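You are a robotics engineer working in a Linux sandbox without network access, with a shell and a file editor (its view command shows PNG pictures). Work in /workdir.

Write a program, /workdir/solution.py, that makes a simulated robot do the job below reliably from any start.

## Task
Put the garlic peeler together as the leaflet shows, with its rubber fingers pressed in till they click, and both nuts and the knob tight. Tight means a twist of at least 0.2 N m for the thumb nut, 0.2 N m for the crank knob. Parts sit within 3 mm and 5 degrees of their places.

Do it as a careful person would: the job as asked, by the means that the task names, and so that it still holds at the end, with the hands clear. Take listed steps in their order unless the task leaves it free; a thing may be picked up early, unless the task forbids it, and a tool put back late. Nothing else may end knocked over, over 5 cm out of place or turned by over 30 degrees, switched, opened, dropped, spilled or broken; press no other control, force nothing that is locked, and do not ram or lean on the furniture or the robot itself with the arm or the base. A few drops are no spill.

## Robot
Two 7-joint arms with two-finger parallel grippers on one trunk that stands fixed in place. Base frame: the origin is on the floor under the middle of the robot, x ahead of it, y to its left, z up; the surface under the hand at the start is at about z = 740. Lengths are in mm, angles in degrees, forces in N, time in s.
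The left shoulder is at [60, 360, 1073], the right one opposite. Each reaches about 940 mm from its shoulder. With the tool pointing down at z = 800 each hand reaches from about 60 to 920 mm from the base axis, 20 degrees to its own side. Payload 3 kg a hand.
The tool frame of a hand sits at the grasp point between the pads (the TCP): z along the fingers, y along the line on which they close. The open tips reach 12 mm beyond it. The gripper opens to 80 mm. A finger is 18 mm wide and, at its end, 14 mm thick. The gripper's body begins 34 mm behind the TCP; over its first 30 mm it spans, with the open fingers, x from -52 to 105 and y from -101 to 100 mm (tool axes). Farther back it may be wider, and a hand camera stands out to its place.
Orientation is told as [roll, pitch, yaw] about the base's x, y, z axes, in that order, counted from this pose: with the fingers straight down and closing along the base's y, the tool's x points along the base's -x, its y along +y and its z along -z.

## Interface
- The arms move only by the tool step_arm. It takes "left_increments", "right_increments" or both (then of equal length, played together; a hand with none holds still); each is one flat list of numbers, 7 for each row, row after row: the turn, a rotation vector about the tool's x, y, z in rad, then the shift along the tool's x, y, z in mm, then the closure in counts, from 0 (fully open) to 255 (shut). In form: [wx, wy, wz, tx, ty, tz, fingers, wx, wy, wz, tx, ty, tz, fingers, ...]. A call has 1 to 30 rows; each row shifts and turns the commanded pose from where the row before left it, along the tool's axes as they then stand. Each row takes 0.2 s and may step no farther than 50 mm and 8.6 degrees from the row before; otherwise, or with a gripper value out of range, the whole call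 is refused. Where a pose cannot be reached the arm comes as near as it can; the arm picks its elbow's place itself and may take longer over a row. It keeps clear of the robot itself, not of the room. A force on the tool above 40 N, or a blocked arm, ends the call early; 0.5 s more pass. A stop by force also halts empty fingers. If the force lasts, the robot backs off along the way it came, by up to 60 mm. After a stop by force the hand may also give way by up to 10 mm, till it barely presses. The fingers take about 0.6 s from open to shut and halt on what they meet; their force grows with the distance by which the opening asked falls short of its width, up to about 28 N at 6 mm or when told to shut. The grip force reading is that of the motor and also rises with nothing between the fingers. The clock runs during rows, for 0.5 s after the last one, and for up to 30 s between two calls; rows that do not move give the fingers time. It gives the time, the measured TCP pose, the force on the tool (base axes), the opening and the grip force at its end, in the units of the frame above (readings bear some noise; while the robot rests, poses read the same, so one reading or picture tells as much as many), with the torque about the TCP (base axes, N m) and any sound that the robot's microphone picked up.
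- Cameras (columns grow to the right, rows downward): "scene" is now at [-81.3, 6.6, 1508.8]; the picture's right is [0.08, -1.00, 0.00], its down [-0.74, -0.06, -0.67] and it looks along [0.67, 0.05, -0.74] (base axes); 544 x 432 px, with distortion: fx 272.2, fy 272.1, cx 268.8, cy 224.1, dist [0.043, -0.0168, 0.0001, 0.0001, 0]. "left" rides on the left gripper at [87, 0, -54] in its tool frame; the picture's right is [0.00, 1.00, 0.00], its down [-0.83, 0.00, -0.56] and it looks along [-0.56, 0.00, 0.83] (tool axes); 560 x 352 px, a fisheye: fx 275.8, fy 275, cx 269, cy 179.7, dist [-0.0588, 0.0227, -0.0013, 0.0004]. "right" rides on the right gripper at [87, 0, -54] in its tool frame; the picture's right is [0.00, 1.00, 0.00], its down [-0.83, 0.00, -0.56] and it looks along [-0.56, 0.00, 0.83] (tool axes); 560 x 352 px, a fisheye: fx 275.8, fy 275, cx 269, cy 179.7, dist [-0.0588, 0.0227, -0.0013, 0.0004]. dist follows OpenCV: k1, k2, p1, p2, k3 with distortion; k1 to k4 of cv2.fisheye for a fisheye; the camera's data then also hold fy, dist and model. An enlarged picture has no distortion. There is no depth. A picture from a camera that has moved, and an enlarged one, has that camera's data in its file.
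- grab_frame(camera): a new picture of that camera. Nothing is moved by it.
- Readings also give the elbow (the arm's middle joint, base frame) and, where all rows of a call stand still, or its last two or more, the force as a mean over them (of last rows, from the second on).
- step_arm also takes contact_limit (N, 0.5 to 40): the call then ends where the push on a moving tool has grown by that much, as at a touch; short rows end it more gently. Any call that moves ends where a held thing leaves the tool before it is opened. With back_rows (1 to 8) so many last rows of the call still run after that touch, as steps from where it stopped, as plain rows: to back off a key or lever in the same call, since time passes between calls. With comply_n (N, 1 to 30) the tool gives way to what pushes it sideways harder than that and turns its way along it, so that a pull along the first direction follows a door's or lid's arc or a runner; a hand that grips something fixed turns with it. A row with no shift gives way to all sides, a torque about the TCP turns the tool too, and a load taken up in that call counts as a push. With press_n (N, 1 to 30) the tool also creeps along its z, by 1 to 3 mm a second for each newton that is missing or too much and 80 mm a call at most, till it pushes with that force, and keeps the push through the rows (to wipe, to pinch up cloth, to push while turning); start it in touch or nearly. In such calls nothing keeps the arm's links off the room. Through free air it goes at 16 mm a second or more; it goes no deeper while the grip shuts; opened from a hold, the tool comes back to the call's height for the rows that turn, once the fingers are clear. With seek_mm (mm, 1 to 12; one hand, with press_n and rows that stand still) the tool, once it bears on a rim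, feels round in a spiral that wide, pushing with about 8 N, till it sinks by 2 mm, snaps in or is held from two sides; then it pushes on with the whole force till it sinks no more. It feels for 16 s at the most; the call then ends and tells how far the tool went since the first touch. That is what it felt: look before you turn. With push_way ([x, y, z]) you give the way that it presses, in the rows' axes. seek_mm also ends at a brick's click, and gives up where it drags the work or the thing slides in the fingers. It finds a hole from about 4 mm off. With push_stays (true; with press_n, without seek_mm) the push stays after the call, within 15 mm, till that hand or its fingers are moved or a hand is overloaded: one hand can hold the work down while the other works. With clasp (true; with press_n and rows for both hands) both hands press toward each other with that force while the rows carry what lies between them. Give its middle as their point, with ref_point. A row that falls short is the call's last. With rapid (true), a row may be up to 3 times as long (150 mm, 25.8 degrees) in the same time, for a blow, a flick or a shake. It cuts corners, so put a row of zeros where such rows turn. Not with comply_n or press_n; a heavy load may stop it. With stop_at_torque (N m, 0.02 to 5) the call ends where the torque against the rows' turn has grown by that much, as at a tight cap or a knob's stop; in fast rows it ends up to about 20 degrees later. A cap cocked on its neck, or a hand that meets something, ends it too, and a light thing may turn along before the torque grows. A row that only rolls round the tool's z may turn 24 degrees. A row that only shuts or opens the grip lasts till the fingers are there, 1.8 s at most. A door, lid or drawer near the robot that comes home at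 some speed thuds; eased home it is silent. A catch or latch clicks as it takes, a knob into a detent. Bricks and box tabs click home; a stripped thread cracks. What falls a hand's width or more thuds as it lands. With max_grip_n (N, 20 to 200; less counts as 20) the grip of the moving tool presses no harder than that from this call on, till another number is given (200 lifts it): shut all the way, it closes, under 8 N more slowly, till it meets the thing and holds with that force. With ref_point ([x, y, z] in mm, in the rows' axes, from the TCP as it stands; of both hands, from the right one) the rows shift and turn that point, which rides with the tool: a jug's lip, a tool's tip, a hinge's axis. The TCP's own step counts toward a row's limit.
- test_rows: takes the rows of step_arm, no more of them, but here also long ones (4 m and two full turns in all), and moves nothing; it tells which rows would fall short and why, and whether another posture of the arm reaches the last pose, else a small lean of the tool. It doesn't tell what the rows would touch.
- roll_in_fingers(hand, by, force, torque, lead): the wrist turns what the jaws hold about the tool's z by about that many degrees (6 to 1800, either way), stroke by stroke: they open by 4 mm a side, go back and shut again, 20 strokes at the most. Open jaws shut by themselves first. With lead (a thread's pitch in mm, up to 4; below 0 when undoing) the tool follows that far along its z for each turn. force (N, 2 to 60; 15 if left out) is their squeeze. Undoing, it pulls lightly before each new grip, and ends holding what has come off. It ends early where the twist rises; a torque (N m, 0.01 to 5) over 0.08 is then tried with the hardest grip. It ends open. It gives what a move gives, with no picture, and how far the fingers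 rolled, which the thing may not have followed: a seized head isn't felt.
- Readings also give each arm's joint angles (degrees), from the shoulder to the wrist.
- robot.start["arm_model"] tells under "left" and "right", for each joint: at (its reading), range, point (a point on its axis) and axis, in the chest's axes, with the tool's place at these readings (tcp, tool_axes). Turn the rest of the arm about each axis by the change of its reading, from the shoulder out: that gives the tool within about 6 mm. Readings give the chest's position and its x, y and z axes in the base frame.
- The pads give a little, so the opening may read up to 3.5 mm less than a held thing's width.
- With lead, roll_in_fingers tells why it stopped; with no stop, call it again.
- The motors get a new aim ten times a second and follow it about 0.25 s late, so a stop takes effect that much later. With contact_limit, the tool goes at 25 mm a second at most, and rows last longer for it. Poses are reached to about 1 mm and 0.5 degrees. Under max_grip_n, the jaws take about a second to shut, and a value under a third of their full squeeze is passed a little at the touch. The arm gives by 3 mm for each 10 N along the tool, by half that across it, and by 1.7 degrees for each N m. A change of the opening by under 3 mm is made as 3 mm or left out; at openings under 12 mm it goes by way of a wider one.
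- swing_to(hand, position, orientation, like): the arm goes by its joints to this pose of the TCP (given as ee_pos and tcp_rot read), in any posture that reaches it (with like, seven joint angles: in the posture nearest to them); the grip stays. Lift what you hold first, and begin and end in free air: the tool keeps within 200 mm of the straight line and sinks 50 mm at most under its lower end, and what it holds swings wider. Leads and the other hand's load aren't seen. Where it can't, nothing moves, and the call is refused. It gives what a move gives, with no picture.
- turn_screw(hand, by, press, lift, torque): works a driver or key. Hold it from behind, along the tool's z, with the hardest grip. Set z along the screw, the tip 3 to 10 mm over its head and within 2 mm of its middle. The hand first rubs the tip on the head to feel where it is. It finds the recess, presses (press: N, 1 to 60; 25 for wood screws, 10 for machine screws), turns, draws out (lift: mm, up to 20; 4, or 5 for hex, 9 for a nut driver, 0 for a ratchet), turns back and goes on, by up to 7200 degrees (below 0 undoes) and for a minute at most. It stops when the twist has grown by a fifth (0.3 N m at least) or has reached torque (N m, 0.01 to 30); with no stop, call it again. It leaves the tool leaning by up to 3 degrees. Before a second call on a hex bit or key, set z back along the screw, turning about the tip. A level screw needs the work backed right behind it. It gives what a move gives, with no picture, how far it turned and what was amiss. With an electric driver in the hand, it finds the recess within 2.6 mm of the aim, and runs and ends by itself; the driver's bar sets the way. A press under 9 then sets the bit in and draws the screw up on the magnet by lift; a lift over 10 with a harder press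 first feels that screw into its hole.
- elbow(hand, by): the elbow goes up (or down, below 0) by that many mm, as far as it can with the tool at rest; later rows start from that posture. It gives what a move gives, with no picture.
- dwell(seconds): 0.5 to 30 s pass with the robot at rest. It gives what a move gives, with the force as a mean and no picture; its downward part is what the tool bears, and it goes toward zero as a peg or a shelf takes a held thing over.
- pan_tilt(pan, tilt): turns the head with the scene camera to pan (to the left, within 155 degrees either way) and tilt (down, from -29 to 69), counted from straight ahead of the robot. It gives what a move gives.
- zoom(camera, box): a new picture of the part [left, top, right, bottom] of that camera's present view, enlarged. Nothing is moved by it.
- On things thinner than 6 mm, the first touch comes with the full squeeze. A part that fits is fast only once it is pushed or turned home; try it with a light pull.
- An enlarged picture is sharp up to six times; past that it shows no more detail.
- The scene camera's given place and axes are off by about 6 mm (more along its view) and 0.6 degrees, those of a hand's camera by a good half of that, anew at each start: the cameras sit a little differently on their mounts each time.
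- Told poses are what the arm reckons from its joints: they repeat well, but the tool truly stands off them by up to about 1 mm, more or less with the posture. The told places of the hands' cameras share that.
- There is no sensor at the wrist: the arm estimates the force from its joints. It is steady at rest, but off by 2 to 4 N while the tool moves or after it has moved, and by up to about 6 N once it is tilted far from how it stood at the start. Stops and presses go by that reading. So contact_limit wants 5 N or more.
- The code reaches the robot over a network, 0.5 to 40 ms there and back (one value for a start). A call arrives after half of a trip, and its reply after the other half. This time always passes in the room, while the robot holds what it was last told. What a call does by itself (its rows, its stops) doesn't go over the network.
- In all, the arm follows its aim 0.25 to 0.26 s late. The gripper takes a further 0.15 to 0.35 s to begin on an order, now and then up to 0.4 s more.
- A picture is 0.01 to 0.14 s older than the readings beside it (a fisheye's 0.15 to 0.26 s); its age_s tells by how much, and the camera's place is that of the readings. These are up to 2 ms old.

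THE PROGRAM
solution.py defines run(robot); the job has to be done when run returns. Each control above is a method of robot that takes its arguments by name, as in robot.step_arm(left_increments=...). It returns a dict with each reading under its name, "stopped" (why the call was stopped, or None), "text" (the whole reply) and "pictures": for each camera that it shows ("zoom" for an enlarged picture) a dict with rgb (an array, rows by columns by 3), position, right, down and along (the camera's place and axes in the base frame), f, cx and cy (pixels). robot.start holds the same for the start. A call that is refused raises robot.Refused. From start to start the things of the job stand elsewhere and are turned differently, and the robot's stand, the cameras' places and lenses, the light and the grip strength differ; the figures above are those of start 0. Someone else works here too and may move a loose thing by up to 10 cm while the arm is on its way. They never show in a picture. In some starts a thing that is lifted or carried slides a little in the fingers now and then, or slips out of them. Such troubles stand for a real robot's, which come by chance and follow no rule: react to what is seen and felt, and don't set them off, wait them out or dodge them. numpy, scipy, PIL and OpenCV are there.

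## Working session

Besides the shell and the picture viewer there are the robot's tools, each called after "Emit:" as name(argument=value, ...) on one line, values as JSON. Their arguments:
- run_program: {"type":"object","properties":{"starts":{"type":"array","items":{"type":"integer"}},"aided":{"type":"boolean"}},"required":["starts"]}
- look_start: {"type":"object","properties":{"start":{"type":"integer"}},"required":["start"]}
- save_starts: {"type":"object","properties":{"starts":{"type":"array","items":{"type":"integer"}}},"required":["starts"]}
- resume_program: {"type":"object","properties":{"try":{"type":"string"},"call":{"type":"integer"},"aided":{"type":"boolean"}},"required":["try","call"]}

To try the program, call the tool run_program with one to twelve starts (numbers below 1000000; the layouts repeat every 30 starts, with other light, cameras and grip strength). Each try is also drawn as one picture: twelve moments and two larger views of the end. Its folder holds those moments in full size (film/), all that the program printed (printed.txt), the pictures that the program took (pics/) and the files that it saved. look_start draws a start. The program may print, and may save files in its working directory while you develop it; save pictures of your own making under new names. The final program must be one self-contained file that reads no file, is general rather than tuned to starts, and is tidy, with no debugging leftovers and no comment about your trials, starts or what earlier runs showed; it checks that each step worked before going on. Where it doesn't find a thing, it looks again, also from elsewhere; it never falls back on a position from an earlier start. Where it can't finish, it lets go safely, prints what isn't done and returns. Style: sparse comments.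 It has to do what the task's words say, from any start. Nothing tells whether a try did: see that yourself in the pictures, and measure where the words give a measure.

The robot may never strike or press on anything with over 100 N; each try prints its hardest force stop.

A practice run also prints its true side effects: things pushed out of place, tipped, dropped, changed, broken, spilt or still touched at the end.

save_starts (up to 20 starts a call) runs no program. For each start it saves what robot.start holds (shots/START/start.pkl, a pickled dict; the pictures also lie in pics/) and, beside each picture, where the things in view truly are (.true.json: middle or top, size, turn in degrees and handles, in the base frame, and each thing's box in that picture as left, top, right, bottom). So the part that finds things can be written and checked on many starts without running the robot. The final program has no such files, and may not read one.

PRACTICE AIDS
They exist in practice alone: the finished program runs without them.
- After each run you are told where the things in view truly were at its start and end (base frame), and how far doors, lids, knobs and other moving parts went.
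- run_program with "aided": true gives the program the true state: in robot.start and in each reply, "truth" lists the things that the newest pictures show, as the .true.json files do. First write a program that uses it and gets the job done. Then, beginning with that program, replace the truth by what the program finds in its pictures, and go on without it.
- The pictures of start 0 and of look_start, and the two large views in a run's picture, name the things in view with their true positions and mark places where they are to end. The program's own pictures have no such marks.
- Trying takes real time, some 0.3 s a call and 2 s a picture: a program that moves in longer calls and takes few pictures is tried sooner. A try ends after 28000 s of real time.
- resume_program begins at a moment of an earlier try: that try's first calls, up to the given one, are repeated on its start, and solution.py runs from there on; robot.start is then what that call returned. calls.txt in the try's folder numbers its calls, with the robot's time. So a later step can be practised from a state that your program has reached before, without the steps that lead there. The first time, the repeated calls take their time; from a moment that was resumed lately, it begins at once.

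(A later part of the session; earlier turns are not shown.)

```bash
cd /workdir; cat src/b_vision.py src/c_survey.py
```

```text
# ---------------------------------------------------------------- seeing

def hull_depth(hull, uv):
    """How far pixels lie inside a convex outline."""
    d = np.roll(hull, -1, 0) - hull
    d = d / np.maximum(norm(d, axis=1), 1e-9)[:, None]
    gap = uv[:, None] - hull
    return (d[:, 0] * gap[..., 1] - d[:, 1] * gap[..., 0]).min(1)


def camera_pose(picture):
    T = shift(*picture['position'])
    T[:3, :3] = np.column_stack([picture[k] for k in ('right', 'down', 'along')])
    return T


class Camera:
    def __init__(self, name):
        self.name = name
        self.mount = np.eye(4)


class View:
    """One undistorted picture. `blind` solids hide all they cover, `screens` what lies behind and below."""

    def __init__(self, picture, camera, blind=(), screens=()):
        self.rgb = np.asarray(picture['rgb'])
        self.camera = camera
        self.told = camera_pose(picture)
        self.f = picture['f']
        self.centre = np.array([picture['cx'], picture['cy']])
        self.image = cv2.GaussianBlur(self.rgb.astype(np.float32), (0, 0), 1.0)
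        self.blind = [self.cover(solid) for solid in blind]
        self.screens = [self.cover(solid) for solid in screens]
        self.screens = [cover for cover in self.screens if self.shows(cover[0])]

    @property
    def pose(self):
        return self.told @ self.camera.mount

    def project(self, points, pose=None):
        v = apply(inv(self.pose if pose is None else pose), points)
        return self.f * v[..., :2] / np.maximum(v[..., 2:], 1.0) + self.centre

    def scale(self, point):
        return self.f / max(apply(inv(self.pose), point)[2], 20.0)

    def inside(self, uv, margin=2):
        h, w = self.rgb.shape[:2]
        return ((uv >= margin) & (uv <= (w - 1 - margin, h - 1 - margin))).all(-1)

    def hull(self, points):
        uv = self.project(points)
        k = cv2.convexHull(uv.astype(np.float32), returnPoints=False)[:, 0]
        return points[k], uv[k]

    def shows(self, hull):
        return (hull.max(0) > 0).all() and (hull.min(0) < self.rgb.shape[1::-1]).all()

    def cover(self, solid):
        depth = apply(inv(self.pose), solid)[:, 2]
        if depth.max() < 20:
            return np.full((3, 2), -99.0), 0.0, 0.0, 0.0
        return self.hull(solid)[1], -0.8 * self.scale(solid.mean(0)), depth.min(), solid[:, 2].max()

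    def unhidden(self, points, uv):
        keep = self.inside(uv, 4)
        depth = apply(inv(self.pose), points)[:, 2]
        for hull, margin, _, _ in self.blind:
            keep &= hull_depth(hull, uv) < margin
        for hull, margin, near, top in self.screens:
            behind = keep & (depth > near) & (points[:, 2] < top - 2)
            keep[behind] = hull_depth(hull, uv[behind]) < margin
        return keep

    def outline(self, shape, T, count):
        """Points along the edges that should show, with their pixels and normals."""
        hulls = [self.hull(apply(T, s)) for s in shape.solids]
        lines = np.concatenate([apply(T, shape.edges)] + [sides(h) for h, _ in hulls])
        ends = self.project(lines)
        way = ends[:, 1] - ends[:, 0]
        length = norm(way, axis=1) + 1e-9
        total = np.cumsum(length)
        at = np.linspace(0, total[-1], 6 * count, endpoint=False)
        k = np.searchsorted(total, at, side='right')
        part = ((at - total[k] + length[k]) / length[k])[:, None]
        points = lines[k, 0] + part * (lines[k, 1] - lines[k, 0])
        uv = self.project(points)
        keep = self.unhidden(points, uv)
        test = keep & (k < len(shape.edges))
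        keep[test] = ~shape.hides(apply(inv(T), points[test]), apply(inv(T), self.pose[:3, 3]))
        for _, hull in hulls:
            test = keep & (k >= len(shape.edges))
            keep[test] = hull_depth(hull, uv[test]) < 0.05
        keep = np.flatnonzero(keep)
        keep = keep[::max(1, len(keep) // count)]
        normal = way[k, ::-1] * (1, -1) / length[k, None]
        return points[keep], uv[keep], normal[keep]

    def edge_offsets(self, uv, normal, reach):
        """Distance to the best edge along each normal, and whether there is one."""
        s = np.arange(-reach - 1.5, reach + 1.6, 0.5)
        profile = 0.0
        for side in (-2, 0, 2):
            q = (uv + side * normal[:, ::-1] * (1, -1))[:, None] + s[:, None] * normal[:, None]
            profile = profile + cv2.remap(self.image, q.astype(np.float32), None, cv2.INTER_CUBIC,
                                          borderMode=cv2.BORDER_REPLICATE) / 3
        g = norm(profile[:, 4:] - profile[:, :-4], axis=2)
        s = s[3:-3]
        peak = (g[:, 1:-1] >= g[:, :-2]) & (g[:, 1:-1] >= g[:, 2:])
        k = np.argmax(peak * np.sqrt(g[:, 1:-1]) * np.exp(-0.5 * (s / reach) ** 2), 1)
        i = np.arange(len(k))
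        a, b, c = g[i, k], g[i, k + 1], g[i, k + 2]
        fine = np.clip(0.25 * (a - c) / np.minimum(a - 2 * b + c, -1e-6), -0.5, 0.5)
        return s[k] + fine, peak[i, k] & (b > 2.0 + 0.02 * profile.mean((1, 2)))

    def edge_field(self, blur):
        """Edge direction as a doubled angle, weighted by how clear the edge is."""
        image = np.log(cv2.GaussianBlur(self.image, (0, 0), max(0.5, blur / 2)) + 20)
        gx, gy = cv2.Sobel(image, -1, 1, 0), cv2.Sobel(image, -1, 0, 1)
        xx, yy, xy = (cv2.GaussianBlur((u * v).sum(2), (0, 0), max(0.5, blur * 0.7))
                      for u, v in ((gx, gx), (gy, gy), (gx, gy)))
        power = xx + yy + 8 * np.median(xx + yy)
        return np.pad(np.dstack([(xx - yy) / power, 2 * xy / power]), ((1, 1), (1, 1), (0, 0)))


def nudge(frame, x):
    return frame @ shift(*x[:3]) @ spin(x[3:]) @ inv(frame)


def search(view, shape, T, frame, span, sweep):
    """Best match within +-span along the frame's x and y and +-sweep about its z."""
    scale = view.scale(apply(T, shape.centre))
    step = max(0.6, shape.radius / 55, span / 22, 1.2 / scale)
    field = view.edge_field(step * scale * 0.6)
    grid = step * np.arange(-np.ceil(span / step), np.ceil(span / step) + 1)
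    grid = np.stack(np.meshgrid(grid, grid), -1).reshape(-1, 2)
    arm = norm(apply(inv(frame) @ T, shape.points)[:, :2], axis=1).max()
    best = (-np.inf, T)
    for a in np.linspace(-sweep, sweep, 2 * int(np.radians(sweep) * arm / (1.6 * step)) + 1):
        a = a if sweep * arm > 92 * step else 0.0
        U = nudge(frame, [0, 0, 0, 0, 0, a]) @ T
        points, uv, n = view.outline(shape, U, 110)
        if len(uv) < 20:
            continue
        J = np.stack([view.project(points + frame[:3, i]) - uv for i in (0, 1)])
        q = (uv + np.tensordot(grid, J, 1) + 1.5).astype(int)
        e = field[q[..., 1].clip(0, len(field) - 1), q[..., 0].clip(0, field.shape[1] - 1)]
        score = (e[..., 0] * (n[:, 0] ** 2 - n[:, 1] ** 2) + 2 * e[..., 1] * n[:, 0] * n[:, 1]).mean(1)
        k = np.argmax(score)
        if score[k] > best[0]:
            best = (score[k], nudge(frame, [*grid[k], 0, 0, 0, 0]) @ U)
    return best[1], step


def refine(views, shape, T, frame, slack, reach):
    """Fits the pose to the edges; slack is the freedom along and about the frame's axes."""
    x = np.zeros(6)
    prior = np.diag(1 / np.square(slack))
    share = 0.0
    for fraction in (1, 1, 0.6, 0.35, 0.2, 0, 0):
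        rows, gaps, shown = [], [], 0
        U = nudge(frame, x) @ T
        for view in views:
            points, uv, n = view.outline(shape, U, 260)
            if len(uv) < 20:
                continue
            scale = view.scale(points.mean(0))
            within = max(2.0, 0.25 * scale, fraction * reach * scale)
            gap, ok = view.edge_offsets(uv, n, within)
            J = [((view.project(apply(nudge(frame, d), points)) - uv) * n).sum(1) / 0.01
                 for d in 0.01 * np.eye(6)]
            rows.append(np.transpose(J)[ok] / (0.3 * within))
            gaps.append(gap[ok] / (0.3 * within))
            shown += len(uv)
        if not shown:
            return T, 0.0
        J, gap, dx = np.vstack(rows), np.concatenate(gaps), np.zeros(6)
        for _ in range(6):
            weighted = J.T / (1 + np.square(gap - J @ dx)) * 0.1
            dx = np.linalg.solve(weighted @ J + prior, weighted @ gap - prior @ x)
        x += dx
        share = np.sum(np.abs(gap - J @ dx) < 1.6) / shown
    return nudge(frame, x) @ T, share


def locate(view, shape, T, span, sweep, slack, frame=None):
    """Pose near T and the share of the thing's edges that were found there."""
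    frame = shift(*apply(T, shape.centre)) if frame is None else frame
    U, step = search(view, shape, T, frame, span, sweep)
    return refine([view], shape, U, frame, slack, 2 * step)


def calibrate(camera, sightings, known=None):
    """Finds the mount's error from poses seen: of one resting thing, or of things with known poses."""
    seen = [(view, shape.points[::4], view.project(apply(T, shape.points[::4])),
             view.scale(T[:3, 3])) for view, shape, T in sightings]
    first = sightings[0][2]
    spread = (4, 4, 6, 0.5, 0.5, 0.5, 30, 30, 0.4, 10)

    def pose(x):
        return flat(first[0, 3] + x[6], first[1, 3] + x[7], TABLE + x[8], bearing(first[:, 0]) + x[9])

    def misfit(x):
        mount = shift(*x[:3]) @ spin(x[3:6])
        gaps = [((view.project(apply(T, points), view.told @ mount) - uv) / scale).ravel() * 8 / np.sqrt(len(uv))
                for (view, points, uv, scale), T in zip(seen, known or [pose(x)] * len(seen))]
        return np.concatenate(gaps + [x / spread])

    found = least_squares(misfit, np.zeros(10))
    camera.mount = shift(*found.x[:3]) @ spin(found.x[3:6])
    return norm(found.fun[:-10]) / np.sqrt(len(seen)) / 8, pose(found.x)


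# ---------------------------------------------------------------- finding things on the table

TABLE_TOP = (3.0, 3.0, 0.3, 0.01, 0.01, 10.0)
# colours, the height at which they show, and the patch they make: half length, half width, radius, bore
PATCHES = {
    'base': (('red',), 8, 115, 70, 0, 0),
    'bar': (('red',), 17, 113, 23, 0, 0),
    'block': (('wood',), 12, 90, 45, 0, 0),
    'rotor': (('white',), 8, 0, 0, 62, 0),
    'pan': (('grey',), 22, 0, 0, 77, 0),
    'drum': (('blue',), 70, 0, 0, 70, 63),
    'finger': (('orange',), 7, 12, 0, 7.5, 0),
    'knob': (('yellow',), 10, 0, 0, 15, 0),
    'bush': (('brass', 'yellow'), 11, 0, 0, 15, 0),
    'nut': (('black',), 8, 0, 0, 14, 0),
    'crank': (('wood',), 30, 0, 0, 12, 0),
    'shaft': (('grey', 'white'), 7, 33, 0, 7, 0),
}


def tones(image):
    """Logarithmic brightness, redness and blueness."""
    r, g, b = np.moveaxis(np.log(image + 4), -1, 0)
    return np.stack([g, r - g, b - g], -1)


def table_tone(views):
    seen = np.vstack([tones(view.image[::6, ::6]).reshape(-1, 3) for view in views])
    green = -seen[:, 1] - seen[:, 2]
    green[(seen[:, 1] > 0) | (seen[:, 2] > 0.06)] = -1
    return np.median(seen[green >= min(0.2, np.percentile(green, 90))], 0)


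def colour_masks(image, table):
    light, red, blue = np.moveaxis(tones(image) - table, -1, 0)
    plain = (red > 0.11) & (red < 0.33) & (blue > -0.08) & (blue < 0.3)
    golden = (red > 0.15) & (red < 0.56) & (blue < -0.55)
    return {
        'table': (np.abs(red) < 0.1) & (np.abs(blue) < 0.1) & (light > -0.55),
        'white': plain & (light > 0.12),
        'grey': plain & (light <= 0.12) & (light > -0.72),
        'black': (light <= -0.72) & (red > 0.05) & (red < 0.33) & (blue > -0.05),
        'red': (red > 0.8) & (blue > -0.2),
        'orange': (red > 0.63) & (blue < -0.3),
        'wood': (red > 0.36) & (red <= 0.63) & (blue < -0.14) & (blue > -0.45),
        'yellow': golden & (light > -0.15),
        'brass': golden & (light <= 0.05),
        'blue': (red < -0.2) & (blue > 0.35),
    }


class Chart:
    """The colours of several views, laid out on the table as seen from above."""
    STEP, FAR, LEFT, SIZE = 2.0, 1060.0, 800.0, (800, 470)

    def __init__(self, views):
        self.views = views
        tone = table_tone(views)
        self.masks = [colour_masks(view.image, tone) for view in views]
        for view, masks in zip(views, self.masks):
            for cover in view.blind:
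                self.blank(masks, cover[0], masks, 12)
        self.bare = self.level(['table'], 0) > 0.5
        wide = cv2.findNonZero(cv2.morphologyEx(self.bare.astype(np.uint8), cv2.MORPH_OPEN, np.ones((21, 21))))
        self.table = np.zeros(self.SIZE[::-1], np.uint8)
        if wide is not None:
            cv2.fillConvexPoly(self.table, cv2.convexHull(wide), 1)

    @staticmethod
    def blank(masks, hull, colours, margin):
        area = np.zeros(masks['table'].shape, np.uint8)
        corners = hull.round().clip(-3000, 3000).astype(np.int32)
        cv2.fillConvexPoly(area, corners, 1)
        cv2.polylines(area, [corners], True, 1, int(2 * margin + 1))
        for colour in colours:
            masks[colour] &= area == 0

    def points(self, cells, height):
        cells = np.asarray(cells, float)
        return np.stack(np.broadcast_arrays(self.FAR - self.STEP * cells[..., 1],
                                            self.LEFT - self.STEP * cells[..., 0], TABLE + height), -1)

    def on_table(self, points):
        cells = ((self.FAR, self.LEFT) - points[:, :2]) / self.STEP
        return self.table[tuple(cells.clip(0, np.subtract(self.table.shape, 1)).astype(int).T)].all()

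    def level(self, colours, height):
        origin, across, down = self.points([(0, 0), (1, 0), (0, 1)], height)
        out = np.zeros(self.SIZE[::-1], np.float32)
        for view, masks in zip(self.views, self.masks):
            K = np.array([[view.f, 0, view.centre[0]], [0, view.f, view.centre[1]], [0, 0, 1]])
            H = K @ view.pose[:3, :3].T @ np.column_stack([across - origin, down - origin, origin - view.pose[:3, 3]])
            mask = cv2.blur(np.any([masks[c] for c in colours], 0).astype(np.float32), (3, 3))
            out = np.maximum(out, cv2.warpPerspective(mask, H, self.SIZE, flags=cv2.WARP_INVERSE_MAP | 1))
        return out

    def erase(self, thing, spare=()):
        margin = 14 if thing.kind == 'leaflet' else 3
        for view, masks in zip(self.views, self.masks):
            for solid in thing.solids if thing.kind in ('base', 'leaflet', 'rails') else [thing.cloud]:
                hull, _, near, _ = view.cover(apply(thing.pose, solid))
                if near > 20 and view.shows(hull):
                    self.blank(masks, hull, set(masks) - set(spare), margin * view.scale(thing.place))

    def leaflet(self):
        """The leaflet stands on the long near edge of the biggest white patch at the back."""
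        white = cv2.morphologyEx(self.level(['white', 'grey'], 1), cv2.MORPH_OPEN, np.ones((2, 2)))
        white = cv2.morphologyEx(white * cv2.dilate(self.level(['white'], 1), np.ones((9, 9))), cv2.MORPH_CLOSE,
                                 np.ones((5, 5)))
        white = cv2.morphologyEx(white, cv2.MORPH_OPEN, np.ones((13, 13)))
        patches = cv2.findContours((white > 0.5).astype(np.uint8), cv2.RETR_EXTERNAL, cv2.CHAIN_APPROX_SIMPLE)[0]
        for patch in sorted(patches, key=cv2.contourArea, reverse=True):
            corners = self.points(cv2.approxPolyDP(cv2.convexHull(patch), 4, True)[:, 0], 0)
            edges = [(a, b) for a, b in sides(corners) if abs(b[1] - a[1]) > 200]
            if edges and corners[:, 0].min() > 500:
                a, b = min(edges, key=lambda edge: edge[0][0] + edge[1][0])
                return Thing('leaflet', flat(*(a + b) / 2, wrap(bearing(b - a) + 90, 180)) @ turn('y', 28))
        return None

    def peak(self, kind, doubts):
        """Where the colours fill the kind's patch best, and how well; places already searched in vain count less."""
        colours, height, hx, hy, r, bore = PATCHES[kind]
        mask = self.level(colours, height)
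        places = self.points(np.stack(np.meshgrid(*map(np.arange, self.SIZE)), -1), 0)
        doubt = sum(0.2 * (norm(places[..., :2] - point[:2], axis=-1) < 25) for point in doubts)
        half = int((np.hypot(hx, hy) + r + 12) / self.STEP)
        x, y = -self.STEP * np.mgrid[-half:half + 1, -half:half + 1]
        best = (0.0, np.zeros(3), 0.0)
        for yaw in np.arange(0, 180 if hx else 1, 6):
            c, s = np.cos(np.radians(yaw)), np.sin(np.radians(yaw))
            d = corner_distance(np.abs(c * x + s * y) - hx, np.abs(c * y - s * x) - hy) - r
            d = np.maximum(d, bore - np.hypot(x, y)) if bore else d
            patch, band = d <= 0, (d > 3) & (d < 10)
            score = cv2.filter2D(mask, -1, patch / patch.sum() - 0.7 * band / band.sum(), borderType=0)
            _, top, _, cell = cv2.minMaxLoc((score - doubt) * cv2.erode(self.table, np.ones((7, 7))))
            best = max(best, (top, self.points(cell, 0), yaw), key=lambda b: b[0])
        return best

    def clearest(self, point):
        def off_centre(view):
            size = np.array(view.rgb.shape[1::-1])
            uv = view.project(point[None])
            return np.abs(uv / size - 0.5).max() + 1 - view.unhidden(point[None], uv)[0]
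        return min(self.views, key=off_centre)

    def find(self, kind, things, doubts):
        """The best likeness of this kind that is not yet accounted for."""
        fill, (x, y, _), yaw = self.peak(kind, doubts)
        if fill < {'finger': 0.2, 'shaft': 0.6}.get(kind, 0.4):
            return None
        shape, fits = SHAPES[kind], []
        sweep = {60: 30, 360: 180}.get(shape.period, 7) if PATCHES[kind][2] == 0 else 7
        on_rails = kind == 'bar' and all(norm(t.place[:2] - (x, y)) < 20 for t in things if t.kind == 'rails')
        if kind == 'bar' and not on_rails:
            x, y = (x, y) + 0.015 * np.subtract((x, y), self.views[0].pose[:2, 3])
        for a in (0, 180) if kind in ('finger', 'shaft', 'block') else (0,):
            T = resting(kind, x, y, yaw + a) @ shift(-HANDLE * (kind == 'crank'), 0, 12 * on_rails)
            view = self.clearest(np.array([x, y, TABLE + 10]))
            fits.append(locate(view, shape, T, 9, sweep, TABLE_TOP, shift(x, y, TABLE)))
        thing = Thing(kind, max(fits, key=lambda fit: fit[1])[0])
        self.account(thing)
        return thing

    def account(self, thing):
        small = ['orange', 'yellow', 'brass'] if thing.radius > 50 else []
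        for part in [thing] + belongings(thing):
            self.erase(part, small + ['black'] * (thing.kind == 'drum'))


def belongings(thing):
    """What stands with a thing as it is laid out."""
    if thing.kind == 'block':
        return [Thing('shaft', thing.pose @ flat(SHAFT_HOLE, 0, 5.3))]
    if thing.kind == 'bar' and not thing.fitted:
        return [Thing('rails', thing.pose @ shift(z=-12))]
    return []
```

```bash
cd /workdir; cat src/d_arm.py src/e_plan.py
```

```text
# ---------------------------------------------------------------- moving

def facing(yaw, pitch=0.0, roll=0.0):
    return turn('z', yaw) @ turn('y', pitch) @ turn('x', roll) @ np.diag([-1.0, 1.0, -1.0, 1.0])


def crust(low, high, step):
    axes = [np.linspace(a, b, int((b - a) / step) + 2) for a, b in zip(low, high)]
    grid = np.stack(np.meshgrid(*axes), -1).reshape(-1, 3)
    return grid[((grid == low) | (grid == high)).any(1)]


PALM = np.vstack([crust((-22, -101, -64), (22, 101, -34), 7), crust((-32, -101, -100), (32, 101, -64), 9),
                  crust((-53, -19, -88), (-22, 19, -42), 7), crust((22, -24, -90), (105, 24, -34), 7),
                  crust((-50, -95, -160), (50, 95, -100), 14), crust((-60, -60, -300), (60, 60, -160), 25)])
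PALM_IN_VIEW = oblong(200, 100, 50) + (0, 137, 0)
AT_EASE = [-35, -32, -23, 143, -12, 67, -20]
JAW = np.vstack([crust((-9, 0, -8), (9, 14, 12), 4), crust((-10.5, 0, -34), (10.5, 24, -12), 5)])


def jaws(opening):
    return [(JAW + (0, opening / 2, 0)) * (1, side, 1) for side in (1, -1)]


class Cell:
    """The robot and what is known of the table before it."""

    def __init__(self, robot):
        self.robot = robot
        self.reading = robot.start
        self.things = []
        self.strayed = set()
        self.doubts = defaultdict(list)
        self.snapped = False
        self.luck = np.random.default_rng(0)
        self.scene = Camera('scene')
        self.head = np.array(robot.start['pictures']['scene']['position'])
        self.arms = [Arm(self, 'left'), Arm(self, 'right')]

    def call(self, control, **arguments):
        self.reading = getattr(self.robot, control)(**arguments)
        self.snapped |= 'snap' in self.reading['text'].partition('heard:')[2]
        return self.reading

    def zoom(self, camera, low, high):
        reply = self.robot.zoom(camera=camera.name, box=[float(v) for v in (*low, *high)])
        return reply['pictures']['zoom']

    def all(self, kind):
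        return [thing for thing in self.things if thing.kind == kind]

    def gap(self, points, ignore=()):
        """The distance from the points to the nearest thing, up to 30."""
        gap = 30.0
        low, high = points.min(0), points.max(0)
        for thing in self.things:
            first, last = thing.bounds + [[-max(gap, 0)], [max(gap, 0)]]
            if thing not in ignore and (low < last).all() and (high > first).all():
                near = points[((points > first) & (points < last)).all(1)]
                gap = min(gap, thing.distance(near).min()) if len(near) else gap
        return gap

    def clearance(self, tool, opening, ignore=()):
        palm, tips = apply(tool, PALM), apply(tool, np.vstack(jaws(opening)))
        if tips[:, 2].min() < TABLE - 1:
            return -1.0
        return min(self.gap(palm, ignore) - 2, palm[:, 2].min() - TABLE, self.gap(tips, ignore))


class Arm:
    def __init__(self, cell, side):
        self.cell, self.side = cell, side
        self.sign = 1 if side == 'left' else -1
        start = cell.robot.start
        model = start['arm_model'][side]
        self.lens = start['pictures'][side]
        self.camera = Camera(side)
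        self.eyes = [inv(self.pose) @ camera_pose(self.lens)]
        self.zero, self.limits, self.axes = (np.array(model[k], float) for k in ('at', 'range', 'axis'))
        self.pivots = np.array(model['point']) + start['chest position']
        self.home = self.aim = self.pose
        self.counts = 0
        self.load = self.hold = None
        self.girth = 0.0
        self.parked = False
        self.shunned = []

    def read(self, name):
        return self.cell.reading[f'{self.side}_{name}']

    @property
    def pose(self):
        roll, pitch, yaw = self.read('tcp_rot')
        return shift(*self.read('ee_pos')) @ facing(yaw, pitch, roll)

    @property
    def width(self):
        return self.read('grip_width')

    @property
    def other(self):
        return self.cell.arms[self.side == 'left']

    @property
    def eye(self):
        return np.mean(self.eyes, 0)

    def coordinates(self, T):
        """Radius and azimuth from the shoulder, height, tilt, and the wrist's twist from mid-range."""
        x, y, _ = T[:3, 3] - self.pivots[0]
        axis = np.cross(T[:3, 2], UP)
        tilt = axis / max(norm(axis), 1e-9) * (180 - lean(T))
        azimuth = bearing((x, y))
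        twist = wrap(bearing(-(spin(-tilt) @ T)[:3, 0]) - azimuth + 45 * self.sign)
        return np.array([np.hypot(x, y), azimuth, T[2, 3], tilt[0], tilt[1], twist])

    def from_coordinates(self, c):
        x, y, _ = self.pivots[0] + turn('z', c[1])[:3, 0] * c[0]
        return shift(x, y, c[2]) @ spin([c[3], c[4], 0]) @ facing(c[5] + c[1] - 45 * self.sign)

    def chain(self, q):
        """The tool's pose, the joints' axes and points on them."""
        links = np.array([spin(vector) for vector in self.axes * (q - self.zero)[:, None]])
        links[:, :3, 3] = self.pivots - np.einsum('kij,kj->ki', links[:, :3, :3], self.pivots)
        for k in range(1, 7):
            links[k] = links[k - 1] @ links[k]
        axes, pivots = np.einsum('kij,nkj->nki', links[:, :3, :3], np.array([self.axes, self.pivots]))
        return links[6] @ self.home, axes, pivots + links[:, :3, 3]

    def strain(self, goal):
        """How near its limits the arm is in a pose: 0 at ease, infinite out of reach."""
        radius, azimuth, _, _, _, twist = self.coordinates(goal)
        across = max(0, -self.sign * azimuth - 57) / 10
        if abs(twist) > 155 or across > 1 or norm(apply(goal, (0, 0, -207)) - self.pivots[0]) > 815:
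            return np.inf
        failures = sum(norm(T[:3, 3] - goal[:3, 3]) < gap and angle_between(T, goal) < angle
                       for T, gap, angle in self.shunned)
        strain = 0.2 * (twist / 150) ** 2 + across ** 2 + 1.5 * failures
        q = np.array([-self.sign * azimuth, (radius - 520) / 6, 0, 200 - radius / 6, 0, 55, self.sign * twist - 45])
        weights = np.array([1, 1, 0.1, 1, 1, 1, 1])
        for _ in range(16):
            T, axes, pivots = self.chain(q)
            error = np.concatenate([goal[:3, 3] - T[:3, 3], 200 * rotation_vector(goal @ inv(T))])
            if norm(error) < 1:
                room = np.abs(self.limits.T - q).min(0) - (0, 0, 0, 30, 0, 0, 0) * np.array(q[3] < 90)
                return strain + np.sum(np.square(np.maximum(0, 1 - room / 35)))
            J = np.vstack([np.cross(axes, T[:3, 3] - pivots).T, 200 * axes.T])
            step = np.degrees(weights * (J.T @ np.linalg.solve(J * weights @ J.T + 30 * np.eye(6), error)))
            q = np.clip(q + step / max(1, np.abs(step).max() / 25), self.limits[:, 0] + 5, self.limits[:, 1] - 5)
        return np.inf

    def play(self, poses, rest=0, **options):
        """Runs through the poses; tells whether it got to the end."""
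        self.parked = False
        poses = list(poses)
        poses += [poses[-1] if poses else self.aim] * rest
        for k in range(0, len(poses), 30):
            rows = []
            for T in poses[k:k + 30]:
                step, self.aim = inv(self.aim) @ T, T
                rows += [*rotation_vector(step), *step[:3, 3], self.counts]
            reply = self.cell.call('step_arm', **{self.side + '_increments': [float(v) for v in rows]}, **options)
            if reply['stopped']:
                self.aim = self.pose
            self.check_load()
            if reply['stopped']:
                return False
        return True

    def check_load(self):
        if self.load:
            self.load.pose = self.pose @ self.hold
            if self.width < 0.3 * self.girth - 1.5 or 'left the tool' in (self.cell.reading['stopped'] or ''):
                thing, self.load = self.load, None
                raise Lost(thing, 'slipped out of the fingers')

    def arc(self, start, goal, stride):
        a, b = self.coordinates(start), self.coordinates(goal)
        d = b - a
        length = np.hypot(norm(d[[0, 2]]), np.radians(d[1]) * max(a[0], b[0]))
        count = int(max(length / stride, np.hypot(norm(d[3:5]), d[1] + d[5]) / 7.5)) + 1
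        return [self.from_coordinates(a + d * (k + 1) / count) for k in range(count)]

    def slide(self, way, stride=20.0, rest=2, **options):
        count = int(norm(way) / stride) + 1
        return self.play([shift(*np.multiply(way, (k + 1) / count)) @ self.aim for k in range(count)], rest, **options)

    def glide(self, goal, stride=20.0, rest=3, **options):
        self.aim = self.pose
        return self.play(self.arc(self.aim, goal, stride), rest, **options)

    def withdraw(self, distance):
        self.slide(-self.pose[:3, 2] * 30, 8, 0)
        self.slide(-self.pose[:3, 2] * (distance - 30), 40, 0)

    def press(self, force):
        if self.slide((0, 0, -6 - force / 2), 1.5, contact_limit=force):
            self.slide(self.pose[:3, 3] - self.aim[:3, 3])

    def seek(self, force):
        self.play([], 3, press_n=force, seek_mm=3, push_way=[float(v) for v in -self.pose[2, :3]])
        self.aim = self.pose

    def stir(self, middle, size):
        """Moves the load in a ring about a pose, then turns it to and fro there."""
        moves = [shift(*point) for point in ring(size, 0)[::2]]
        moves += [turn('z', size * k / 4) for k in (0, 1, 2, 3, 3, 2, 1, 0, -1, -2, -3, -3, -2, -1, 0)]
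        self.play([middle @ move @ inv(self.hold) for move in moves], 1)

    def sink(self, height):
        self.slide((0, 0, height - self.load.place[2]), 1.5, contact_limit=9)

    def twist(self):
        """Gives what lies between the jaws a quarter turn with the whole grip; tells whether the torque ended it."""
        counts = self.counts
        self.shut()
        free = self.play([self.aim @ turn('z', a) for a in range(5, 91, 5)], 2, stop_at_torque=0.55)
        self.counts = counts
        self.play([], 1)
        return not free

    def trim(self, goal, point=(0, 0, 0)):
        """Works off what the joints' friction leaves of the way to the goal."""
        for limit in (0.35, 0.5, 0.7):
            error = apply(goal, point) - apply(self.pose, point)
            if norm(error[:2]) < limit and abs(error[2]) < 1.2:
                return
            self.slide(error * 0.8)

    def room(self, tool):
        ignore = [self.load] if self.load else []
        gap = self.cell.clearance(tool, self.width, ignore)
        if self.load:
            points = apply(tool @ self.hold, self.load.cloud)
            gap = min(gap, self.cell.gap(points, ignore), points[:, 2].min() - TABLE)
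        return gap

    def travel(self, goal):
        """Goes to the goal by the lowest way that is clear."""
        if abs(self.read('joint angles')[2]) > 35:
            self.cell.call('elbow', hand=self.side, by=400)
        start = self.aim = self.pose
        routes, detours = [[goal]], []
        for height in np.arange(min(start[2, 3], goal[2, 3]) + 10, 1130, 25):
            a, b = (shift(z=max(0, height - T[2, 3])) @ T for T in (start, goal))
            routes.append([a, b, goal])
            detours.append([a, shift(x=-100) @ a, shift(x=-100) @ b, b, goal])
        for route in routes[:12] + detours[4:]:
            legs = list(zip([start] + route, route))
            checked = legs if len(legs) == 1 else legs[1:-1]
            need = min(22 if self.load else 14, 0.7 * self.room(checked[0][0]), 0.7 * self.room(checked[-1][1]))
            if (need > 6 or len(legs) == 1) and all(self.room(T) > max(need, 3)
                                                    for a, b in checked for T in self.arc(a, b, 20)):
                break
        else:
            raise Trouble(f'the {self.side} arm has no clear way')
        path = []
        for a, b in legs:
            if norm(a - b) > 0.01:
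                path += self.arc(a, b, 36 if self.load else 46) + [b]
        if self.load and len(path) > 2:
            path[-2:] = self.arc(path[-3], goal, 12)
        free = self.play(path, 3)
        for _ in range(3):
            if norm(self.pose[:3, 3] - goal[:3, 3]) < 3 and angle_between(self.pose, goal) < 1.5:
                return
            free = free and self.glide(goal)
        self.shunned.append((goal, 60, 25))
        raise Trouble(f'the {self.side} arm ' + ('falls short' if free else 'was stopped on its way'))

    def park(self):
        if self.parked:
            return
        position, yaw = [250, 700 * self.sign, 1100], 30 * self.sign
        try:
            self.travel(shift(*position) @ facing(yaw))
        except Trouble:
            self.glide(shift(z=max(0, 1020 - self.pose[2, 3])) @ self.pose)
            if self.pose[2, 3] < 960:
                raise
            self.cell.call('swing_to', hand=self.side, position=position, orientation=[0, 0, yaw], like=AT_EASE)
            self.aim = self.pose
        self.parked = True

    def open(self, opening, wait=True):
        self.load = None
        self.counts = int(round(255 * (1 - max(opening, 14) / 80)))
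        if wait:
            self.play([], 1)

    def shut(self):
        self.counts = 255
        self.play([], 1)
        self.play([], 2)
        self.girth = self.width

    def view(self, picture, tool, subject):
        blind = [apply(tool, jaw) for jaw in jaws(self.width)] + [apply(tool @ self.eye, PALM_IN_VIEW)]
        if self.load and self.load is not subject:
            blind += [apply(tool @ self.hold, solid) for solid in self.load.solids]
        if not self.other.parked:
            blind += [apply(self.other.pose, jaw) for jaw in jaws(self.other.width)]
        screens = [apply(thing.pose, solid) for thing in self.cell.things for solid in thing.solids
                   if thing not in (subject, self.load) and thing.kind != 'leaflet' and subject is not self.load]
        return View(picture, self.camera, blind, screens)

    def preview(self, tool, subject):
        right, down, along, position = (tool @ self.eye)[:3].T
        picture = dict(rgb=np.zeros((70, 130, 3)), position=position, right=right, down=down, along=along,
                       f=44.0, cx=65.0, cy=35.0)
        return self.view(picture, tool, subject)

    def look(self, points, margin, subject):
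        """An enlarged picture of the points."""
        lens = self.lens
        v = apply(inv(self.pose @ self.eye), points)
        r = np.maximum(norm(v[:, :2], axis=1), 1e-6)
        theta = np.minimum(np.arctan2(r, v[:, 2]), 1.3)
        bent = theta * np.polyval([*lens['dist'][::-1], 1], theta ** 2)
        uv = (lens['cx'], lens['cy']) + lens['f'] * v[:, :2] * (bent / r)[:, None]
        size = np.array(lens['rgb'].shape[1::-1])
        uv = np.clip(uv, (50, 0), size - (50, 0))
        half = max(47, np.ptp(uv, axis=0).max() / 2 + margin * lens['f'] / norm(v, axis=1).mean())
        half = np.minimum(half, size / 2 - (50, 0))
        middle = np.clip((uv.min(0) + uv.max(0)) / 2, half, size - half)
        picture = self.cell.zoom(self.camera, middle - half, middle + half)
        self.eyes.append(inv(self.pose) @ camera_pose(picture))
        tool = camera_pose(picture) @ inv(self.eye)
        return self.view(picture, tool, subject), tool


# ---------------------------------------------------------------- choosing grips

Grip = namedtuple('Grip', 'tool width cost')
Plan = namedtuple('Plan', 'arm grip pose goal cost')
PLAY = 10.0
AWAY = shift()


def pinches(x, z, width, yaws=(0,), pitches=(0, 15, -12, 30), frame=np.eye(4), cost=0.0):
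    rise = {p: 12 * np.cos(np.radians(p)) + 9 * np.sin(np.radians(abs(p))) - 12 for p in pitches}
    return [Grip(frame @ shift(x, 0, z + rise[p]) @ facing(yaw, p), width, cost + abs(p) / 25)
            for yaw in yaws for p in pitches]


def finger_pinches():
    """Across a lying finger or by its ends, also askew."""
    grips = []
    for skew in (0, 15, -15, 30, -30):
        width = 15 / np.cos(np.radians(skew)) + 18 * np.tan(np.radians(abs(skew)))
        for x in {0: (0, 7, -7, 13), 15: (0, 4, -4), 30: (0,)}[abs(skew)]:
            grips += pinches(x, 6.1, width, (skew, skew + 180), (0, 15, -12, 30, 42), LYING,
                             abs(skew) / 12 + abs(x) / 20)
    for skew in (0, 9, -9, 18, -18, 27, -27):
        for aside in (0, 3, -3) if abs(skew) < 20 else (0,):
            grips += pinches(aside, 6.1, 40, (0, 180), (0, 15, -12, 30), LYING @ turn('z', 90 + skew),
                             0.3 + abs(skew) / 10 + abs(aside) / 5)
    return grips


GRIPS = {
    'pan': [Grip(shift(0, 75.6 * s, 20.5) @ facing(0, 0, -17 * s), 1.5, 0) for s in (1, -1)],
    'rotor': pinches(0, 26, 28, range(0, 60, 10)),
    'finger': pinches(-9, 6.1, 14, pitches=(0,), frame=LYING),
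    'shaft': pinches(0, 59, 14, (0, 15, 30, 45), (0, 15, -12)),
    'drum': [Grip(shift(0, 67.1 * s, 71.5) @ facing(0, 44), 4.7, 0) for s in (1, -1)],
    'bar': [grip for x in (0, 20, -20, 40, -40) for grip in pinches(x, 13, 38, cost=abs(x) / 50)],
    'nut': pinches(0, 15.5, 27, pitches=(0,)),
    'bush': pinches(0, 24, 28),
    'crank': pinches(3, 13.7, 25.2, pitches=(0, -12)),
    'knob': pinches(0, 15.5, 27, pitches=(0,)),
}
# further grips that serve only to bring a part to a better place
SHIFTING_GRIPS = {
    'finger': finger_pinches(),
    'nut': pinches(0, 14, 28, (0, 15, 30, 45), (0, 15, -12, 30, 42), cost=0.2),
    'bush': pinches(0, 20, 28, pitches=(42,)),
    'crank': pinches(20, 13.7, 24, (0,), (0, -12)) + pinches(3, 13.7, 25.2, (0, 180), (15, 30))
             + pinches(HANDLE, 40, 22, range(0, 360, 30), cost=1.5),
    'knob': pinches(0, 15, 28, (0, 15, 30, 45), (0, 15, -12, 30, 42), cost=0.2),
}
# lying parts that are passed to the other hand, and its grip from their top
FROM_THE_TOP = {kind: Grip(shift(z=z) @ turn('x', 180), 14, 0) for kind, z in (('finger', 35), ('shaft', 62))}
SYMMETRY = {'pan': 15, 'rotor': 60, 'finger': 360, 'shaft': 60, 'drum': 15, 'bar': 180, 'nut': 60,
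            'bush': 15, 'crank': 360, 'knob': 60}


def tumbled_pinches(thing, pitches, yaws=(0,)):
    """Across a toppled part, with the hand's back toward the part's top."""
    _, point, width = TUMBLES[thing.kind]
    x, y, z = apply(thing.pose, point)
    heading = bearing(thing.pose[:, 2 if lean(thing.pose) < 165 else 0])
    frame = flat(x, y, max(z, thing.bounds[0, 2] + 14.5, TABLE + 13.5), heading)
    return pinches(0, 0, width, yaws, pitches, inv(thing.pose) @ frame)


def any_grip(thing):
    if toppled(thing):
        return tumbled_pinches(thing, (0, 15, -12, 30), (0, 180))
    return GRIPS[thing.kind] + SHIFTING_GRIPS.get(thing.kind, [])


def turned(T, step):
    return [T @ turn('z', a) for a in range(0, 360, step)]


def alike(thing, T):
    """The poses in which the thing looks and stands as it does in T."""
    return turned(T, SYMMETRY[thing.kind]) if abs(T[2, 2]) > 0.96 or lean(T) < 45 else [T]


def suppose(poses, question, *arguments):
    """The answer to a question if things had other poses."""
    actual = {thing: thing.pose for thing in poses}
    for thing, pose in poses.items():
        thing.pose = pose
    answer = question(*arguments)
    for thing, pose in actual.items():
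        thing.pose = pose
    return answer


def effort(arm, tool, opening, thing, rise):
    """The cost of coming straight down to a pose, to take the thing or with the thing in hand."""
    gap = 30.0
    for z in (0, 12, 28, 50, 80, 120):
        gap = min(gap, arm.cell.clearance(shift(z=z) @ tool, opening, [thing]))
        if gap < 1:
            return np.inf
    return max(arm.strain(tool), arm.strain(shift(z=rise) @ tool)) + 3 / gap


def easiest(arm, poses, grip, thing, rise=100, bound=np.inf):
    best = (bound, None)
    for strain, T in sorted(((arm.strain(T @ grip.tool), T) for T in poses), key=lambda pair: pair[0]):
        if strain + 0.1 >= best[0]:
            break
        best = min(best, (effort(arm, T @ grip.tool, grip.width + PLAY, thing, rise), T), key=lambda pair: pair[0])
    return best


def choose(arms, thing, goals, grips, rise=100):
    """The best arm and grip for bringing a thing to one of the goals, or just for lifting it."""
    best = Plan(None, None, None, None, np.inf)
    poses = alike(thing, thing.pose)
    for grip in sorted(grips, key=lambda grip: grip.cost):
        for arm in arms:
            bound = best.cost - grip.cost - 0.1
            if bound < 0.15:
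                return best
            pick, pose = easiest(arm, poses, grip, thing, bound=bound)
            if pose is None:
                continue
            place, goal = easiest(arm, goals, grip, thing, rise, bound + 0.1 - pick) if goals else (0.1, pose)
            if goal is not None:
                best = Plan(arm, grip, pose, goal, pick + place + grip.cost)
    return best if best.arm else None


def viewpoint(arm, tool, subject, shape, T):
    """A clear pose, turned like the tool if that can be, from which the camera sees the shape well and steeply."""
    centre, points = apply(T, shape.centre), apply(T, shape.points[::3])
    least = max(135, 2.3 * shape.radius)
    best = (np.inf, None)
    for yaw, extra, slant, aside in product((0, 45, -45, 90, -90, 180), (0, 35, 75, 130), (0, 12, 24),
                                            (0, 20, -20, 32, -32)):
        cost = extra / 250 + slant / 80 + abs(aside) / 120 + np.sqrt(abs(yaw) / 30)
        if cost >= best[0]:
            continue
        distance = least + extra
        angle = min(np.degrees(np.arctan(shape.radius / distance)) + 6 + slant, 45)
        ray = (turn('x', aside) @ turn('y', -angle))[:3, 2]
        U = turn('z', yaw) @ tool
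        U = shift(*(centre - apply(U, arm.eye[:3, 3] + distance * ray))) @ U
        if arm.room(U) > 12:
            cost += arm.strain(U) / 3
            if cost < best[0]:
                view = arm.preview(U, subject)
                cost += 2 * (1 - view.unhidden(points, view.project(points)).mean())
                best = min(best, (cost, U), key=lambda pair: pair[0])
    if best[1] is None:
        raise Trouble(f'there is no place from which to look at the {subject.kind}')
    return best[1]
```

```bash
cd /workdir; cat /tmp/ed.py; cat dev/mk.py; ls dev; cat dev/x_drop.py; ls runs | tail -30
```

```text
def sub(f,a,b,n=1):
    s=open(f).read(); assert s.count(a)==n,(f,a,s.count(a)); open(f,'w').write(s.replace(a,b))
def between(f,a,b,new):
    s=open(f).read(); i=s.index(a); j=s.index(b,i+1) if b else len(s); open(f,'w').write(s[:i]+new+s[j:])
A,B,C,D,E,F,G=('/workdir/src/%s.py'%n for n in('a_shapes','b_vision','c_survey','d_arm','e_plan','f_job','g_steps'))
import sys,glob,json
# usage: mk.py final | mk.py LAST [statefile] [v]
src=''.join(open(f).read() for f in sorted(glob.glob('/workdir/src/[a-z]_*.py')))
a=sys.argv[1:]
if a[0]!='final':
    st=next((json.load(open(x)) for x in a if x.endswith('.json')),None)
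    for x in a:
        if x.startswith('from='): st['step']=int(x[5:])
    src+=open('/workdir/dev/hook.py').read()+'\nLAST=%d\nVERBOSE=%s\nSTATE=%r\n'%(int(a[0]),'v' in a,st)
    for x in a:
        if x.endswith('.py'): src+=open(x).read()
    if st: print('resume call',st['call'])
open('/workdir/solution.py','w').write(src); compile(src,'solution.py','exec')
cal0.pkl
dry.py
dryall.sh
e1.py
e2.py
e3.py
e4.py
e5.py
ex.py
hook.py
lg.py
map.py
mk.py
mk.sh
mock.py
mock2.py
mount0.pkl
ov.py
pf.py
pf2.py
st.py
sv.py
truth.py
tv.py
vis0.py
x_bar.py
x_drop.py
xlib.py

def run(robot):
    robot=_Robot(robot); job=_D.job=Assembly(robot); job.persist(_traced(job.get_bearings)); job.clear_ahead=lambda kind: None
    x=job.first('base').place[1]; rng=np.random.default_rng(int(abs(x)*10))
    kinds=list(rng.permutation(['nut','bush','knob','shaft','crank','nut']))
    for kind in kinds*2:
        try:
            print('== drop',kind,'t %.0f'%job.reading['t'],'real %.0f'%(time.time()-_D.t0))
            if time.time()-_D.t0>1500: break
            got=[]
            job.persist(_traced(lambda: got.append(job.fetch(kind))))
            arm=got[0]; job.check_hold(arm); th=arm.load
            print('held',kind,_desc(arm.hold))
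            for T in job.free_spots(th,np.eye(4),360):
                tool=shift(*T[:2,3],TABLE+(60 if kind!='shaft' else 85))@facing(rng.uniform(-40,40),rng.choice([-50,-70,60]),rng.choice([0,25,-25]))@shift()
                tool=shift(z=max(0,TABLE+15-apply(tool,PALM)[:,2].min()))@tool
                if arm.strain(tool)<1.5 and arm.room(tool)>12: break
            arm.travel(tool); arm.open(60); arm.withdraw(60); job.strayed.add(kind); job.free_hands(); job.survey()
            job.persist(_traced(lambda: got.append(job.fetch(kind))))
            arm=got[-1]; job.check_hold(arm); print('RECOVERED',kind,_desc(arm.hold)); job.put_back(arm)
            job.strayed.add(kind); job.free_hands(); job.survey()
        except Exception:
            print('FAILED',kind,traceback.format_exc()[-300:])
            try: job.free_hands(); job.survey()
            except Exception: print('no free hands'); break
_persist=Assembly.persist
def _p2(self,step,*a):
    for attempt in range(2):
        try:
            if attempt: self.free_hands(); self.survey()
            return step(*a)
        except (Trouble,self.robot.Refused) as e:
            print('Trouble:',e)
            if isinstance(e,Lost): self.strayed.add(e.thing.kind)
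    raise Trouble('giving up')
Assembly.persist=_p2
027_start9
028_start9
029_start11
029_start12
029_start14
029_start9
030_start12
030_start14
030_start2
030_start4
031_start1
031_start11
031_start15
031_start16
031_start17
031_start18
031_start19
031_start9
032_start17
033_start17
034_start15
034_start16
034_start30
034_start32
034_start33
034_start34
034_start35
034_start36
034_start37
034_start38
```

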